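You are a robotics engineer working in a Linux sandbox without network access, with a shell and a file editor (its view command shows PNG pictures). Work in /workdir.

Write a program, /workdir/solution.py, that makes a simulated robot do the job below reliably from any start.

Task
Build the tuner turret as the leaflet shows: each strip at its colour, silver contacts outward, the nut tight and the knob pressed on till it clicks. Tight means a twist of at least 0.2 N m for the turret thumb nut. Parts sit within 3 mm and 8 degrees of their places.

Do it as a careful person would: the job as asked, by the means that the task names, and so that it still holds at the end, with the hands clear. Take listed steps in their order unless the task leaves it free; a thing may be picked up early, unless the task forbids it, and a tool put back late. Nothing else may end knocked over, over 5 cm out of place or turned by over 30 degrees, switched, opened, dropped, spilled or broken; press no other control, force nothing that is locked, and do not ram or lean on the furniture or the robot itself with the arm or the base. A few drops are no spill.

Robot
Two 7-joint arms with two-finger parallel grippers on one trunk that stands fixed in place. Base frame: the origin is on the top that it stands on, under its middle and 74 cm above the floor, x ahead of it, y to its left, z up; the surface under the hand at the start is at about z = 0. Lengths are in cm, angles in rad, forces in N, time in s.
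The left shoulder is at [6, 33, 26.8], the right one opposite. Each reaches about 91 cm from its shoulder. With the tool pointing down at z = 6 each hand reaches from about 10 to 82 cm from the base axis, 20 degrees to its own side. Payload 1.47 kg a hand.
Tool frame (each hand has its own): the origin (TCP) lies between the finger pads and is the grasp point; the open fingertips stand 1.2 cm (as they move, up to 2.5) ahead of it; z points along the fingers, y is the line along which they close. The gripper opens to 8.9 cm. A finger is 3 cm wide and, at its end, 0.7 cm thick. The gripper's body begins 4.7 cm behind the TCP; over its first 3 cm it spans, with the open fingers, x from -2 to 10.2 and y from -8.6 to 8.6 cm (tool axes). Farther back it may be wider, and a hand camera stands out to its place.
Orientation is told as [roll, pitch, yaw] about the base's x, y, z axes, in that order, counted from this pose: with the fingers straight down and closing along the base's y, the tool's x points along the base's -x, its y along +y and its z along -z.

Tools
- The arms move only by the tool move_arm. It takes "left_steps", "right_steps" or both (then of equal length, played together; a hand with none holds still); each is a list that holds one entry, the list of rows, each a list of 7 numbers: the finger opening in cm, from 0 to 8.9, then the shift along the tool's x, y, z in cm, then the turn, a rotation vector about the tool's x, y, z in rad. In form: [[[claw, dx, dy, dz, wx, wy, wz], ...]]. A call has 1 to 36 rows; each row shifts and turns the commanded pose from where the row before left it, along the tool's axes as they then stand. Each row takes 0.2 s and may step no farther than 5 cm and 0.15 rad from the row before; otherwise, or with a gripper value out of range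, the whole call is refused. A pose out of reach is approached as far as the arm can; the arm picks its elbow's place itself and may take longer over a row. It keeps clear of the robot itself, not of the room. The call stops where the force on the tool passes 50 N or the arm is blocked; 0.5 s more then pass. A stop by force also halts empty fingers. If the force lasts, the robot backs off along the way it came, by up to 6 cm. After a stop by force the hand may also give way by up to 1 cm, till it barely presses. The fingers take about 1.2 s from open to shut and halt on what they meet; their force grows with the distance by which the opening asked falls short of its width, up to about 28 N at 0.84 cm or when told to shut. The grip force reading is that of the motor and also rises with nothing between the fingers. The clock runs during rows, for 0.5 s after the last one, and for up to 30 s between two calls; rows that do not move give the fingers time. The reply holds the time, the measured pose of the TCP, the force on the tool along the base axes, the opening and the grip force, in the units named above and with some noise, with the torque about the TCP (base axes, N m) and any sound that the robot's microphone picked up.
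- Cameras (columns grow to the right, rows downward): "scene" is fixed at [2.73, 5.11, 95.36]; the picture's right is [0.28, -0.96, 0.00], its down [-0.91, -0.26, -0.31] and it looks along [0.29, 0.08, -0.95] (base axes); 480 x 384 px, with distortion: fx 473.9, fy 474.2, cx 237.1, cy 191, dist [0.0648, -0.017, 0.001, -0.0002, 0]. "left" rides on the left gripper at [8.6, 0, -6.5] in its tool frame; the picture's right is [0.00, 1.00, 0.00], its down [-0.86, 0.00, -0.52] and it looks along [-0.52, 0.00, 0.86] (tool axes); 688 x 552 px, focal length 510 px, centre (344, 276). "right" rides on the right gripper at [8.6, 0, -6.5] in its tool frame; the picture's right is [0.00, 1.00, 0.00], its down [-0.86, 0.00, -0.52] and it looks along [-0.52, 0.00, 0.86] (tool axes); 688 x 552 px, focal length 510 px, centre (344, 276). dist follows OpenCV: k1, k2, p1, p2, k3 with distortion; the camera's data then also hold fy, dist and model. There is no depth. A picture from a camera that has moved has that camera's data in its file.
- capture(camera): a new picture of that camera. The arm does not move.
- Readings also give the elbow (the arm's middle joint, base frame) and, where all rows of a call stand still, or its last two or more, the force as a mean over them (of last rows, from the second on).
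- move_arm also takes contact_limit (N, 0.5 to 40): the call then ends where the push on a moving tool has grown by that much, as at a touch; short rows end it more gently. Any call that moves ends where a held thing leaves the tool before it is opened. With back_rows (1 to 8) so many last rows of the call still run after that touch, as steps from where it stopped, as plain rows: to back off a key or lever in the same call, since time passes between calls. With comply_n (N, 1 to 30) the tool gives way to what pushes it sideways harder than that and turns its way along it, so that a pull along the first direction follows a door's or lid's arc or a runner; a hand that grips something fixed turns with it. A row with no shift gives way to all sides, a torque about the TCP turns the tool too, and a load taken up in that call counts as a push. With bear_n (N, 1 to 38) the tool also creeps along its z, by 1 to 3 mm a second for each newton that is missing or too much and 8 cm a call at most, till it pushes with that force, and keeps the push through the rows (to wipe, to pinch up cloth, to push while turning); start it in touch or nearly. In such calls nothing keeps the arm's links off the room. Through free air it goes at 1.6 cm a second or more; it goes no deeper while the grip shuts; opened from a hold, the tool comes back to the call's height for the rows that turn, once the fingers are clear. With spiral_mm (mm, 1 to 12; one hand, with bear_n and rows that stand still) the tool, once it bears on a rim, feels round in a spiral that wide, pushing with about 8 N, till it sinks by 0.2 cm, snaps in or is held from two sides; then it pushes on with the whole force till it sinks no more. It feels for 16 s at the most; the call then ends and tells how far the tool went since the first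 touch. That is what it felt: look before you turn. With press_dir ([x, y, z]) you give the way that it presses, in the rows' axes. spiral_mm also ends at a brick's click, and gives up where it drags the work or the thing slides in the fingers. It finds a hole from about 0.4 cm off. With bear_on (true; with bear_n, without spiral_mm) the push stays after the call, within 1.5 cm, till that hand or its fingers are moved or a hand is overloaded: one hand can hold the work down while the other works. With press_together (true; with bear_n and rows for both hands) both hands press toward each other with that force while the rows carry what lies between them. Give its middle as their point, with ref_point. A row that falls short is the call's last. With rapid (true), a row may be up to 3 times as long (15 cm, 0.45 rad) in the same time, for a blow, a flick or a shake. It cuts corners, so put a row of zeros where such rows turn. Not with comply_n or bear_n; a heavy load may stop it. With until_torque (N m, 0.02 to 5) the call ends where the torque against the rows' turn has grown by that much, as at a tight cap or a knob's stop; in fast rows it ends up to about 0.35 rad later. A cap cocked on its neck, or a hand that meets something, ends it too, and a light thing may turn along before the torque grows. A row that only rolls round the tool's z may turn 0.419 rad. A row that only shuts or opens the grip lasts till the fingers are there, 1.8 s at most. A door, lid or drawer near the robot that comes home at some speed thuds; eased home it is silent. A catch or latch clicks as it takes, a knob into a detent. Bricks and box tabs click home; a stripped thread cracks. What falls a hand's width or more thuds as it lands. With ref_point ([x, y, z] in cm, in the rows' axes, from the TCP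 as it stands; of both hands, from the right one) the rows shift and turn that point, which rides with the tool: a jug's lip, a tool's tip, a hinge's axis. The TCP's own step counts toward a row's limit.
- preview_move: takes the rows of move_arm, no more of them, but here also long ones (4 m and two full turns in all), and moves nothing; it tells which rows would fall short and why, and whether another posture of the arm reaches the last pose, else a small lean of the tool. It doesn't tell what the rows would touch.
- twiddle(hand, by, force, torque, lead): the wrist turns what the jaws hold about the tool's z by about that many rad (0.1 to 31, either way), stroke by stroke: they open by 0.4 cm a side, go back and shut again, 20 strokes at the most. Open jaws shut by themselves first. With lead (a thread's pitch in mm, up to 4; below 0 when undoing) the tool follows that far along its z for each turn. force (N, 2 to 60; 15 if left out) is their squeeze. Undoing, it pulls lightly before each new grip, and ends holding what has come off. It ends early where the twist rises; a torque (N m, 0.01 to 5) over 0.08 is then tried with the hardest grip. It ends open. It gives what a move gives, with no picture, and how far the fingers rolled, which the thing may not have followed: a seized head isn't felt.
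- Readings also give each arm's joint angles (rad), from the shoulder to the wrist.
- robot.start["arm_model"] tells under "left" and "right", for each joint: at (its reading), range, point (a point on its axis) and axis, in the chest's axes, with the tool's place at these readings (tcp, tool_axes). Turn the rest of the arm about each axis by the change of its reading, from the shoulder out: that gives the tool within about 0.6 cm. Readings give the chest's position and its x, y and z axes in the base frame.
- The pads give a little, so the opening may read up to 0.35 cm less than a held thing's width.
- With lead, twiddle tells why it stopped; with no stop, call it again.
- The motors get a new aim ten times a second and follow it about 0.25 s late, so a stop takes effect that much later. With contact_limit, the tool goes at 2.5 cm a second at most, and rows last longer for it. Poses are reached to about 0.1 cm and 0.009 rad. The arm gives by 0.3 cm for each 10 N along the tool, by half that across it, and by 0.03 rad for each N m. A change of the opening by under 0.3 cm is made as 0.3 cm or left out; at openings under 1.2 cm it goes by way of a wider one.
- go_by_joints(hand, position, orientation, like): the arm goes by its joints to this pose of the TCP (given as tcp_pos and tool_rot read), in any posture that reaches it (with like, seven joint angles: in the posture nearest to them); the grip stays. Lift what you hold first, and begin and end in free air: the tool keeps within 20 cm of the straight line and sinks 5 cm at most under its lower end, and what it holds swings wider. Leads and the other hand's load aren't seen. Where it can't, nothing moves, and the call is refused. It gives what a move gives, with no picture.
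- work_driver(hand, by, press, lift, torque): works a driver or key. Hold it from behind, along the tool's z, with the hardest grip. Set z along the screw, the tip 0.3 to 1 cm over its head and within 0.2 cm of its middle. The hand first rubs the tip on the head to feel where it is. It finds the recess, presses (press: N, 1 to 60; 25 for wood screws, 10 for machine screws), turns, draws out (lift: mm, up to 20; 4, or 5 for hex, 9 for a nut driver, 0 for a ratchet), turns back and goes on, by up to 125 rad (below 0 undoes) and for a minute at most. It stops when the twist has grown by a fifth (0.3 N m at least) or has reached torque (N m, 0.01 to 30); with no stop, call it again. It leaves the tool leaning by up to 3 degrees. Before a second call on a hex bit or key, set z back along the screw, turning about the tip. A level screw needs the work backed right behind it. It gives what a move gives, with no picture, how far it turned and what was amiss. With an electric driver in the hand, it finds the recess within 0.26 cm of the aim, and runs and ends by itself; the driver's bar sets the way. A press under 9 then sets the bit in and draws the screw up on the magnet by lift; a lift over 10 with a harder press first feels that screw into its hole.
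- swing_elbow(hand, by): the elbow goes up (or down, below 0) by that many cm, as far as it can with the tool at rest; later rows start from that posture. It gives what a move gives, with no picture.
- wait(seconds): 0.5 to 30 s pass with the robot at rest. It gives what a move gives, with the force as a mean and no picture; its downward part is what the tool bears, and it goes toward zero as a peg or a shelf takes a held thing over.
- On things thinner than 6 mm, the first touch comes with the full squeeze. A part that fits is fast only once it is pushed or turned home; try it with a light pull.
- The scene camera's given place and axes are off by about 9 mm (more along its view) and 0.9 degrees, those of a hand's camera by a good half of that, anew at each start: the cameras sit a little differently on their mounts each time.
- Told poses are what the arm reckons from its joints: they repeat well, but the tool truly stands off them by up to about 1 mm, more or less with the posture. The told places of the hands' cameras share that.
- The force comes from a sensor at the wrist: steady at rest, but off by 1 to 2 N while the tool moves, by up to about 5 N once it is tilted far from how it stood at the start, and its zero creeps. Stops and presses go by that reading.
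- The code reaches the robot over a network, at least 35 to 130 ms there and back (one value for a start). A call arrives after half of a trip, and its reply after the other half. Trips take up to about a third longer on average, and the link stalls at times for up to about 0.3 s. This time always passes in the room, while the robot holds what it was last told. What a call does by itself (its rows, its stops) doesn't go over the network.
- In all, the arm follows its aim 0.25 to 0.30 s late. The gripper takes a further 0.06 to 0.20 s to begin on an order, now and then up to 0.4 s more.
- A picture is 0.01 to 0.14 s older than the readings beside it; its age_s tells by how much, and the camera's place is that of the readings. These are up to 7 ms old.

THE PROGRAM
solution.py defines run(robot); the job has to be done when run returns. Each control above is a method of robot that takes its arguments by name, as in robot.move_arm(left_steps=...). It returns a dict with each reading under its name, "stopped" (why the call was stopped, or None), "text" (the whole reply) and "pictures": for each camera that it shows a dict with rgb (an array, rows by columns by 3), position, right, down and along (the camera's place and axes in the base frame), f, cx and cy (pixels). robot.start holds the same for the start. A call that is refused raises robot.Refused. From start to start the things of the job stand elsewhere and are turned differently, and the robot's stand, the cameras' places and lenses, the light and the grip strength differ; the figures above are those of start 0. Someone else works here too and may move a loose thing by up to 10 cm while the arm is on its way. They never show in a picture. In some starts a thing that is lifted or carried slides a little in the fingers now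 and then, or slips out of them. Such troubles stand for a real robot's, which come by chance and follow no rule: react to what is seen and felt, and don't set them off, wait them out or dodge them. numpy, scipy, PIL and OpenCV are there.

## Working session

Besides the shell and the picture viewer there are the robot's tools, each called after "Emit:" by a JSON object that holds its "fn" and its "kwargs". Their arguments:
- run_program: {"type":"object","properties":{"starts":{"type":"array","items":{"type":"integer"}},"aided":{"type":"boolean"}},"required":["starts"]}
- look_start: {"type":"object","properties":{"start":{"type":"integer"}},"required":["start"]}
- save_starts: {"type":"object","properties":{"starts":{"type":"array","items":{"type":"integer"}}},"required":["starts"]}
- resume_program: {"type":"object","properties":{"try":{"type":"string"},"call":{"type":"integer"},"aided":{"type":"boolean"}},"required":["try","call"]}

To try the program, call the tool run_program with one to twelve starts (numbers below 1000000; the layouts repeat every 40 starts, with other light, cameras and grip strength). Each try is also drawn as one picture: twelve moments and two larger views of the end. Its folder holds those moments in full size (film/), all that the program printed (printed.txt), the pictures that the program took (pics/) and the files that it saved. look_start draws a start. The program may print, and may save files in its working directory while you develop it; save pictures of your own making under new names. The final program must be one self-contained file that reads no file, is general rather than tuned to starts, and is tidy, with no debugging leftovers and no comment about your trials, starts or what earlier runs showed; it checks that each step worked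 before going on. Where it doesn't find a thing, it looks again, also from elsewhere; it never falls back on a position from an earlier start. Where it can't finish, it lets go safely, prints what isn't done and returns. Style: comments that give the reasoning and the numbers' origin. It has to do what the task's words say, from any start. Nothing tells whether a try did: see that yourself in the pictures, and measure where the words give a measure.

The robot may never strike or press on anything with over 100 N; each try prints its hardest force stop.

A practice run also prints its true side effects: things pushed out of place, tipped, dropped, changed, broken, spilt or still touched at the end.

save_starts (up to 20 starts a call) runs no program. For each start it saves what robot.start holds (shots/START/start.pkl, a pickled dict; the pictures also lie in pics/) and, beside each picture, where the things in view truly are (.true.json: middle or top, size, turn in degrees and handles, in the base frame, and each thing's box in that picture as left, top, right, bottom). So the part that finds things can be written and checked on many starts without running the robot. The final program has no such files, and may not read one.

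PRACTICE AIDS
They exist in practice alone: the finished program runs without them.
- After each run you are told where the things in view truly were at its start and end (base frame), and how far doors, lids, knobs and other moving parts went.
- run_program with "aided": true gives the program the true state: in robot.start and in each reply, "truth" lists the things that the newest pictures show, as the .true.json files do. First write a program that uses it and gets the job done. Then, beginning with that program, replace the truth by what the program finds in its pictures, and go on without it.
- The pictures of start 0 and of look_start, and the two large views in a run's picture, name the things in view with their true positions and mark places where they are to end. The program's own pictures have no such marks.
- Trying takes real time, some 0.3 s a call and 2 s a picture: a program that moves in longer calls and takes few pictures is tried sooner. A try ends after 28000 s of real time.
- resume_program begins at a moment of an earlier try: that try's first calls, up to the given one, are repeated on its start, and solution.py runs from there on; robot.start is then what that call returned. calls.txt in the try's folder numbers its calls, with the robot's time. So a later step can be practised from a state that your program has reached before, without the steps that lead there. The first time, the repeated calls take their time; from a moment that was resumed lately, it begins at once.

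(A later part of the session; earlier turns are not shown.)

View /workdir/viz/t.png

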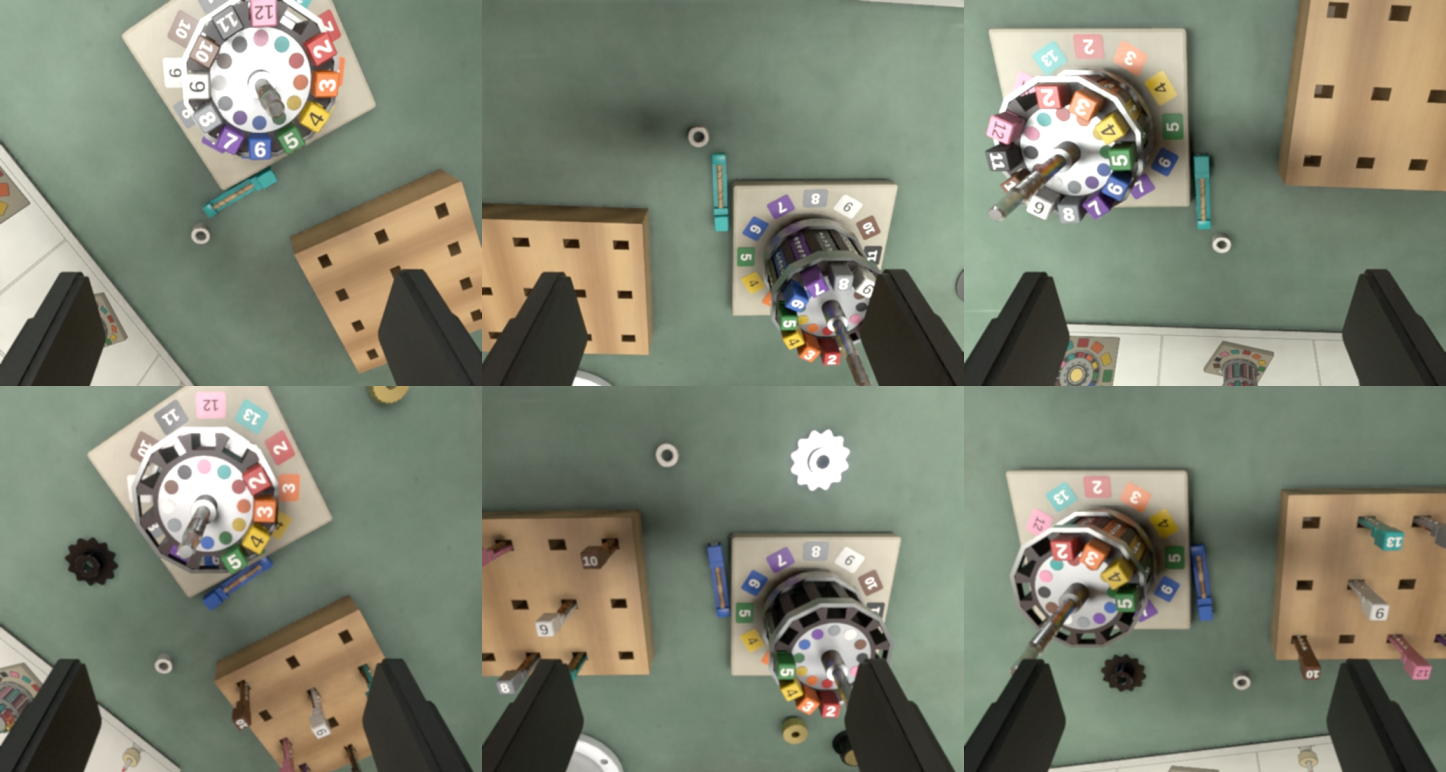

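```bash
cd /workdir && wc -l src/* dev/* 2>/dev/null | tail -40 && cat dev/build.py && cat src/a_head.py src/b_arm.py src/c_room.py
```

```text
     66 src/a_head.py
    113 src/b_arm.py
    163 src/c_room.py
    216 src/d_view.py
    384 src/e_find.py
    192 src/e_more.py
    220 src/f_rig.py
    641 src/g_task.py
     55 dev/S.py
      0 dev/__pycache__
      4 dev/build.py
     44 dev/carve.py
     24 dev/carve2.py
     10 dev/crop.py
     19 dev/drops.sh
     47 dev/hooks.py
    318 dev/layouts.pkl
     19 dev/layouts.py
    111 dev/lib.py
     23 dev/m_drum.py
     22 dev/maps.py
     16 dev/mont.py
      0 dev/mount0R.pkl
     20 dev/par_drum.pkl
      5 dev/rep.sh
      8 dev/sub.py
     10 dev/tile.py
     76 dev/vis.py
   7733 dev/vox.pkl
     41 dev/x_collect.py
     36 dev/x_drop.py
     31 dev/x_pcollect.py
     45 dev/x_pdrop.py
     25 dev/x_probe.py
     43 dev/x_stand.py
      6 dev/x_survey.py
  10786 total
"""python dev/build.py [extra.py ...]: joins src/*.py (and the extras) into solution.py"""
import glob,sys
parts=[open(f).read().strip('\n') for f in sorted(glob.glob('/workdir/src/*.py'))+sys.argv[1:]]
open('/workdir/solution.py','w').write('\n\n\n'.join(parts)+'\n')
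from collections import namedtuple
from functools import cached_property
from itertools import chain, islice, product

import cv2
import numpy as np
from scipy.ndimage import maximum_filter
from scipy.optimize import least_squares, linear_sum_assignment
from scipy.spatial.transform import Rotation
from scipy.special import expit

PI = np.pi
UP = np.array([0.0, 0.0, 1.0])
HANDS = ("left", "right")


def other_hand(hand):
    return HANDS[1 - HANDS.index(hand)]


def turn(axis, angle):
    """Rotation matrices about base axis 0, 1 or 2, for one angle or an array of them."""
    angle = np.asarray(angle, float)
    i, j = (axis + 1) % 3, (axis + 2) % 3
    R = np.zeros(angle.shape + (3, 3))
    R[..., axis, axis] = 1
    R[..., i, i] = R[..., j, j] = np.cos(angle)
    R[..., j, i] = np.sin(angle)
    R[..., i, j] = -np.sin(angle)
    return R


def rotation(vector):
    return cv2.Rodrigues(np.asarray(vector, float))[0]


def rotation_vector(R):
    return Rotation.from_matrix(R).as_rotvec()


def wrap(angle, period=2 * PI):
    return (angle + period / 2) % period - period / 2


def heading(angle):
    return np.array([np.cos(angle), np.sin(angle), 0.0])


def at_height(place, z):
    return np.array([place[0], place[1], z], float)


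def norm(v):
    return np.linalg.norm(v, axis=-1)


TOOL_DOWN = np.diag([-1.0, 1.0, -1.0])      # the tool's axes at roll = pitch = yaw = 0


def tool_axes(yaw, pitch=0.0, roll=0.0):
    """The tool's axes; the camera then rides on the side that faces away from `yaw`."""
    return turn(2, yaw) @ turn(1, pitch) @ turn(0, roll) @ TOOL_DOWN


def tool_angles(R):
    return Rotation.from_matrix(R @ TOOL_DOWN).as_euler("xyz")
# ---------------------------------------------------------------------------------------------
# The arms: kinematics and shape. The lengths are those of robot.start["arm_model"]. The arms
# are mirror images; one chain serves both if the left one's joints 1, 3, 5 and 7 change their sign.
# ---------------------------------------------------------------------------------------------

SHOULDER = {"left": np.array([6.0, 33.0, 26.8]), "right": np.array([6.0, -33.0, 26.8])}
SIGN = {"left": np.array([-1, 1, -1, 1, -1, 1, -1]), "right": np.ones(7)}
UPPER_ARM = np.array([5.25, 0.0, 29.3])
FOREARM = np.array([-7.75, 0.0, 34.25])
WRIST = np.array([-7.6, 0.0, 24.7])
FLANGE = np.diag([-1.0, -1.0, 1.0])
JOINT_LOW = np.array([-3.054, -2.025, -3.054, -0.052, -3.054, -1.658, -3.054])
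JOINT_HIGH = np.array([3.054, 2.059, 3.054, 3.159, 3.054, 3.107, 3.054])


def link_frames(hand, q):
    """Origins (n, 7, 3) and axes (n, 7, 3, 3) of links 1 to 6 and of the tool, for n postures."""
    q = np.atleast_2d(q)
    axes, R = [], np.eye(3)
    for joint in range(7):
        R = R @ turn(1 if joint % 2 else 2, q[:, joint])
        axes.append(R)
    shoulder = np.broadcast_to(SHOULDER[hand], (len(q), 3))
    elbow = shoulder + axes[2] @ UPPER_ARM
    wrist = elbow + axes[3] @ FOREARM
    axes[6] = axes[6] @ FLANGE
    origins = [shoulder, shoulder, shoulder, elbow, wrist, wrist, wrist + axes[5] @ WRIST]
    return np.stack(origins, 1), np.stack(axes, 1)


def tool_pose(hand, q):
    origins, axes = link_frames(hand, q)
    return origins[0, 6], axes[0, 6]


def postures(hand, place, R, rolls):
    """All postures that reach a tool pose with the last joint at one of the angles `rolls`."""
    R6 = R @ FLANGE @ turn(2, -rolls)
    reach = place - R6 @ WRIST - SHOULDER[hand]
    a, b = norm(UPPER_ARM), norm(FOREARM)
    bend = (norm(reach) ** 2 - a * a - b * b) / (2 * a * b)
    ok = np.abs(bend) < 1
    R6, reach, rolls = R6[ok], reach[ok], rolls[ok]
    q4 = np.arccos(bend[ok]) + np.arctan2(UPPER_ARM[0], UPPER_ARM[2]) - np.arctan2(FOREARM[0], FOREARM[2])
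    # The elbow may swivel round the line from shoulder to wrist. Joint 5's axis has to stand
    # square to joint 6's, which leaves two places on that circle.
    line = turn(1, -q4) @ UPPER_ARM + FOREARM
    line /= norm(line)[:, None]
    u = reach / norm(reach)[:, None]
    across = R6[:, :, 1] - u * (R6[:, :, 1] * u).sum(1, keepdims=True)
    cosine = -line[:, 2] * (R6[:, :, 1] * u).sum(1) / (line[:, 0] * norm(across) + 1e-12)
    across /= norm(across)[:, None] + 1e-12
    ok = np.abs(cosine) < 1
    sine = np.sqrt(np.clip(1 - cosine ** 2, 0, 1))
    found = []
    for side in (1, -1):
        v = cosine[:, None] * across + side * sine[:, None] * np.cross(u, across)
        z = line[:, 2:] * u + line[:, :1] * v
        x = line[:, :1] * u - line[:, 2:] * v
        R4 = np.stack([x, np.cross(z, x), z], 2)
        W = R4.transpose(0, 2, 1) @ R6
        q5, q6 = np.arctan2(-W[:, 0, 1], W[:, 1, 1]), np.arctan2(-W[:, 2, 0], W[:, 2, 2])
        S = R4 @ turn(1, -q4)
        for s in (1, -1):
            found.append(np.stack([np.arctan2(s * S[:, 1, 2], s * S[:, 0, 2]),
                                   s * np.arccos(np.clip(S[:, 2, 2], -1, 1)),
                                   np.arctan2(s * S[:, 2, 1], -s * S[:, 2, 0]), q4, q5, q6, rolls], 1)[ok])
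    q = np.vstack(found)
    return q[((q > JOINT_LOW) & (q < JOINT_HIGH)).all(1)]


def _balls(link, *pieces):
    """Rows of (link, x, y, z, radius) that fill the capsules (start, end, radius) of one link."""
    rows = []
    for start, end, radius in pieces:
        n = int(np.ceil(norm(np.subtract(end, start)) / (0.8 * radius))) + 1
        rows += [(link, *p, radius) for p in np.linspace(start, end, n)]
    return rows


# The left arm's links as balls in each link's own frame, measured in the cameras' pictures.
ARM_BALLS = np.array(
    _balls(0, ((0, 0, -12), (0, 0, 0), 4.9), ((0, -3.7, 0), (0, -7.5, 0), 5.2))
    + _balls(1, ((0, -7.5, 4), (0, -7.5, 11), 5.0), ((0, -3.7, 11.5), (0, 0, 12), 5.2))
    + _balls(2, ((0, 0, 16), (5.25, 0, 29.3), 4.9), ((5.25, 4, 29.3), (5.25, 8, 29.3), 4.8))
    + _balls(3, ((-2.5, 8, 3.2), (-7.75, 7.5, 9.7), 4.6), ((-7.75, 3.7, 10.2), (-7.75, 0, 10.7), 4.7),
             ((-7.75, 0, 14.7), (-7.75, 0, 18.7), 4.5))
    + _balls(4, ((0, 0, -11.5), (0, 0, -11.5), 4.4), ((0, 3.5, -9), (0, 6.5, -5.5), 3.3),
             ((0, 6, -2.7), (0, 6, -2.7), 3.5), ((0, -1, 0), (0, 5, 0), 4.3))
    + _balls(5, ((-3.8, 0, 0), (-7.6, 0, 0), 4.4), ((-7.6, 0, 3.2), (-7.6, 0, 9.5), 4.2)))


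def reach_of_tips(opening):
    """How far the fingertips stand ahead of the TCP."""
    return np.interp(opening, [3, 6, 7.5, 8.9], [2.5, 2.15, 1.8, 1.2])


def hand_balls(opening):
    """Rows of (x, y, z, radius) in the tool's frame: housing, knuckles, fingers and camera."""
    w = opening / 2
    rows = [(-3.8, 0, -11, 2.2), (8.9, 0, -6.9, 2.3), (6, 0, -9.7, 1.5)]
    for s in (1, -1):
        rows += [(0, 2 * s, -13, 3.3), (0, 2.6 * s, -9.5, 3.0), (0, s * (w / 2 + 3), -7, 2.3),
                 (0, s * (w + 2.3), -4.3, 2.3), (0, s * (w + 0.7), -1.5, 1.7), (0, s * (w + 0.4), 0.9, 1.6)]
    return np.array(rows)


def arm_balls(hand, q, tool_balls):
    """Centres (n, m, 3), radii (m) and link numbers (m) of the arm with this outline of its tool."""
    balls = np.vstack([ARM_BALLS * [1, 1, 1 if hand == "left" else -1, 1, 1], np.c_[np.full(len(tool_balls), 6), tool_balls]])
    link = balls[:, 0].astype(int)
    origins, axes = link_frames(hand, q)
    return origins[:, link] + np.einsum("nmij,mj->nmi", axes[:, link], balls[:, 1:4]), balls[:, 4], link
# ---------------------------------------------------------------------------------------------
# The room and the ways through it. The robot keeps clear of itself but not of the room, and its
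# left elbow works a hand's width from a wall, so every posture and every way is checked here.
# ---------------------------------------------------------------------------------------------

MAST_BALLS = np.array(_balls(0, ((0, 0, 0), (0, 0, 2), 5.2), ((0, 0, 7), (0, 0, 7), 4.0),
                             ((-9, 0, 11), (3.5, 0, 11), 3.0), ((-1, 0, 14), (-16, 0, 72), 2.6),
                             ((-12, 0, 80), (-12, 0, 80), 10.0)))[:, 1:]
TRAVEL_FLOOR = 17.5         # between places all of the hand stays above the 16.2 cm spindle
# The back wall stands 66 cm or more ahead, and no work lies farther than 50 cm; nor any to the
# right of the right arm's elbow.
FARTHEST, RIGHTMOST = 61.0, -80.0
JOINT_WEIGHT = np.array([1.0, 1.0, 0.8, 0.8, 0.5, 0.5, 0.3])
# Under way the robot's elbow strays up to 0.1 rad from the plan; the first counts of Space.margins allow for that.
UNDER_WAY = (2.5, 1.5, 0.0, 0.0, 1.0, 1.5, 1.5)
ROLLS = np.arange(-2.95, 2.95, 0.0125)


class Solid:
    """An upright box with rounded corners, from which the arms keep `gap` cm away.

    `lean` tips it backward by that much for each cm up."""

    def __init__(self, place, top, radius=0.0, half=(0.0, 0.0), yaw=0.0, lean=0.0, gap=0.3):
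        self.place, self.top, self.radius, self.gap = at_height(place, 0), top, radius, gap
        self.half, self.axes, self.lean = np.array(half), turn(2, yaw), lean

    def distance(self, points):
        local = (points - self.place) @ self.axes
        local[..., 0] -= self.lean * local[..., 2]
        outside = np.abs(local[..., :2]) - self.half
        aside = norm(np.maximum(outside, 0)) + np.minimum(outside.max(-1), 0) - self.radius
        aside /= np.hypot(1, self.lean)
        above = local[..., 2] - self.top
        return np.where((aside > 0) & (above > 0), np.hypot(aside, above), np.maximum(aside, above))


def column_balls(hand):
    """The column that an arm stands on, its foot and the sockets at its back."""
    x, y, _ = SHOULDER[hand]
    return np.array(_balls(0, ((x, y, 3), (x, y, 11), 5.2), ((x, y, -3), (x, y, -3), 7.5),
                           ((x - 7, y, 4), (x - 7, y, 7), 3.5)))[:, 1:]


def ball_gaps(centres, radii, others):
    """The least gap of each of n sets of balls to the fixed balls `others` (rows x, y, z, radius)."""
    square = (centres ** 2).sum(-1)[..., None] + (others[:, :3] ** 2).sum(-1) - 2 * centres @ others[:, :3].T
    return (np.sqrt(np.maximum(square, 0)) - radii[:, None] - others[:, 3]).min((1, 2))


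class Space:
    """What one arm has to keep clear of while the other stands still."""

    def __init__(self, hand, tool_balls, other_balls, wall, solids):
        self.hand, self.tool_balls, self.wall, self.solids = hand, tool_balls, wall, solids
        self.other, self.column = other_balls, column_balls(hand)
        link = np.r_[ARM_BALLS[:, 0], np.full(len(tool_balls), 6)]
        self.pairs = np.nonzero((link[None] - link[:, None] >= 3) | ((link[:, None] == 4) & (link[None] == 6)))
        # The robot refuses to bring its wrist within about 3 cm of its own upper arm, and its hand within 2.
        self.pair_gaps = np.where(link[self.pairs[0]] < 3, np.where(link[self.pairs[1]] < 6, 3.5, 2.2), 1.0)

    def margins(self, q, low=False):
        """For n postures, what there is to spare on each count; below 0 means too close, 3 is ample.

        `low` is for the straight moves down to the work, where the fingers go between things."""
        q = np.atleast_2d(q)
        centres, radii, link = arm_balls(self.hand, q, self.tool_balls)
        i, j = self.pairs
        outer = link >= 3
        bulky = outer & np.r_[np.ones(len(ARM_BALLS), bool), self.tool_balls[:, 2] < -3] if low else outer
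        lowest = (centres[..., 2] - radii)[:, bulky].min(1)
        # The robot itself lifts an elbow that is less than about 16 cm over its shoulder.
        origins = link_frames(self.hand, q)[0] - SHOULDER[self.hand]
        elbow, line = origins[:, 3], origins[:, 4] / norm(origins[:, 4])[:, None]
        along = (elbow * line).sum(1)
        highest = along * line[:, 2] + np.sqrt(np.maximum(0, (norm(elbow) ** 2 - along ** 2) * (1 - line[:, 2] ** 2)))
        to_wall = self.wall - centres[..., 1] - radii
        counts = [to_wall[:, link < 5].min(1) - 3.0, to_wall[:, link >= 5].min(1) - 1.5,
                  (np.minimum(FARTHEST - centres[..., 0], centres[..., 1] - RIGHTMOST) - radii).min(1),
                  (norm(centres[:, i] - centres[:, j]) - radii[i] - radii[j] - self.pair_gaps).min(1),
                  ball_gaps(centres[:, outer], radii[outer], np.vstack([self.column, MAST_BALLS])) - 1.0,
                  ball_gaps(centres[:, ~outer], radii[~outer], MAST_BALLS) - 2.0,
                  ball_gaps(centres, radii, self.other) - 2.5,
                  10 * (lowest - (1.0 if low else TRAVEL_FLOOR)),
                  15 * (np.minimum(q - JOINT_LOW, JOINT_HIGH - q).min(1) - 0.12),
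                  15 * (2.6 - np.abs(q[:, 0] + q[:, 2])),       # the forearm never swings round behind the robot
                  elbow[:, 2] - np.minimum(16.0, highest - 2.0)]
        counts += [4 * ((s.distance(centres[:, bulky]) - radii[bulky]).min(1) - s.gap) for s in self.solids]
        return np.stack(counts, 1)

    def options(self, poses, roll=0.0):
        """Postures for the first of these tool poses from which the hand can go straight on to the
        others and there turn its last joint by `roll`, with the least margin that each meets."""
        q = postures(self.hand, *poses[0], ROLLS)
        q = q[link_frames(self.hand, q)[0][:, 3, 2] > 28] if len(q) else q
        if not len(q):
            return q, np.zeros(0)
        q = q[np.unique(np.round(q / 0.2), axis=0, return_index=True)[1]]
        spare = self.margins(q, low=poses[0][0][2] < TRAVEL_FLOOR).min(1)
        q, spare = q[spare > -1], spare[spare > -1]
        now = q
        for place, R in poses[1:]:
            after = postures(self.hand, place, R, ROLLS)
            if not len(after) or not len(q):
                return q[:0], spare[:0]
            # In move_arm the joints change as little as they can.
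            change = norm(after[None] - now[:, None])
            now = after[change.argmin(1)]
            spare = np.minimum(spare, np.minimum(self.margins(now, low=True).min(1), 10 * (1.0 - change.min(1))))
        for angle in np.arange(roll, 0, -0.4) if len(q) else ():
            spare = np.minimum(spare, self.margins(now + angle * np.eye(7)[6], low=True).min(1))
        return q, spare

    def route(self, start, goal):
        """Postures that lead from start to goal by straight, clear lines of the joints, or None."""
        ends = self.margins([start, goal])
        wanted = np.r_[UNDER_WAY, np.zeros(ends.shape[1] - len(UNDER_WAY))]

        def reach(a, b):
            """The last clear posture on the line from a to b."""
            q = np.linspace(a, b, int(np.abs((b - a) * JOINT_WEIGHT).max() / 0.04) + 2)
            # From a tight end the room has to grow, by 2 cm for each rad.
            grown = ends + 2.0 * np.sign(wanted) * norm((q[:, None] - [start, goal]) * JOINT_WEIGHT)[..., None]
            clear = (self.margins(q) >= np.minimum(grown.min(1), wanted) - 0.15).all(1)
            return b if clear.all() else q[max(0, clear.argmin() - 2)]

        if reach(start, goal) is goal:
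            return [start, goal]
        rng = np.random.default_rng(int(1000 * abs(start.sum())))
        trees = [[[start]], [[goal]]]           # two random trees; each node is its way from the root

        def grow(tree, aim):
            way = min(tree, key=lambda w: norm((w[-1] - aim) * JOINT_WEIGHT))
            end = reach(way[-1], aim)
            if end is aim or norm(end - way[-1]) > 0.1:
                tree.append(way + [end])
                return tree[-1]
            return way

        for attempt in range(800):
            aim = start + (goal - start) * rng.uniform() + rng.normal(size=7) * min(1.5, 0.3 + attempt / 60)
            near, far = trees[attempt % 2], trees[1 - attempt % 2]
            first = grow(near, np.clip(aim, JOINT_LOW, JOINT_HIGH))
            second = grow(far, first[-1])
            if second[-1] is first[-1]:
                break
        else:
            return None
        way = first + second[-2::-1]
        way = way[::-1] if attempt % 2 else way
        for _ in range(40):                     # cut corners
            if len(way) < 3:
                break
            i, j = np.sort(rng.choice(len(way) - 1, 2, replace=False))
            a, b = (way[k] + (way[k + 1] - way[k]) * rng.choice([0, rng.uniform(), 1]) for k in (i, j))
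            if norm(b - a) > 0.05 and reach(a, b) is b:
                way = way[:i + 1] + [a, b] + way[j + 1:]
                way = [q for k, q in enumerate(way) if k == 0 or norm(q - way[k - 1]) > 1e-9]
        short = [way[0]]
        while short[-1] is not way[-1]:         # and drop the stops that aren't needed
            k = next(k for k, q in enumerate(way) if q is short[-1])
            short.append(next((q for q in way[:k + 1:-1] if reach(short[-1], q) is q), way[k + 1]))
        return short
```

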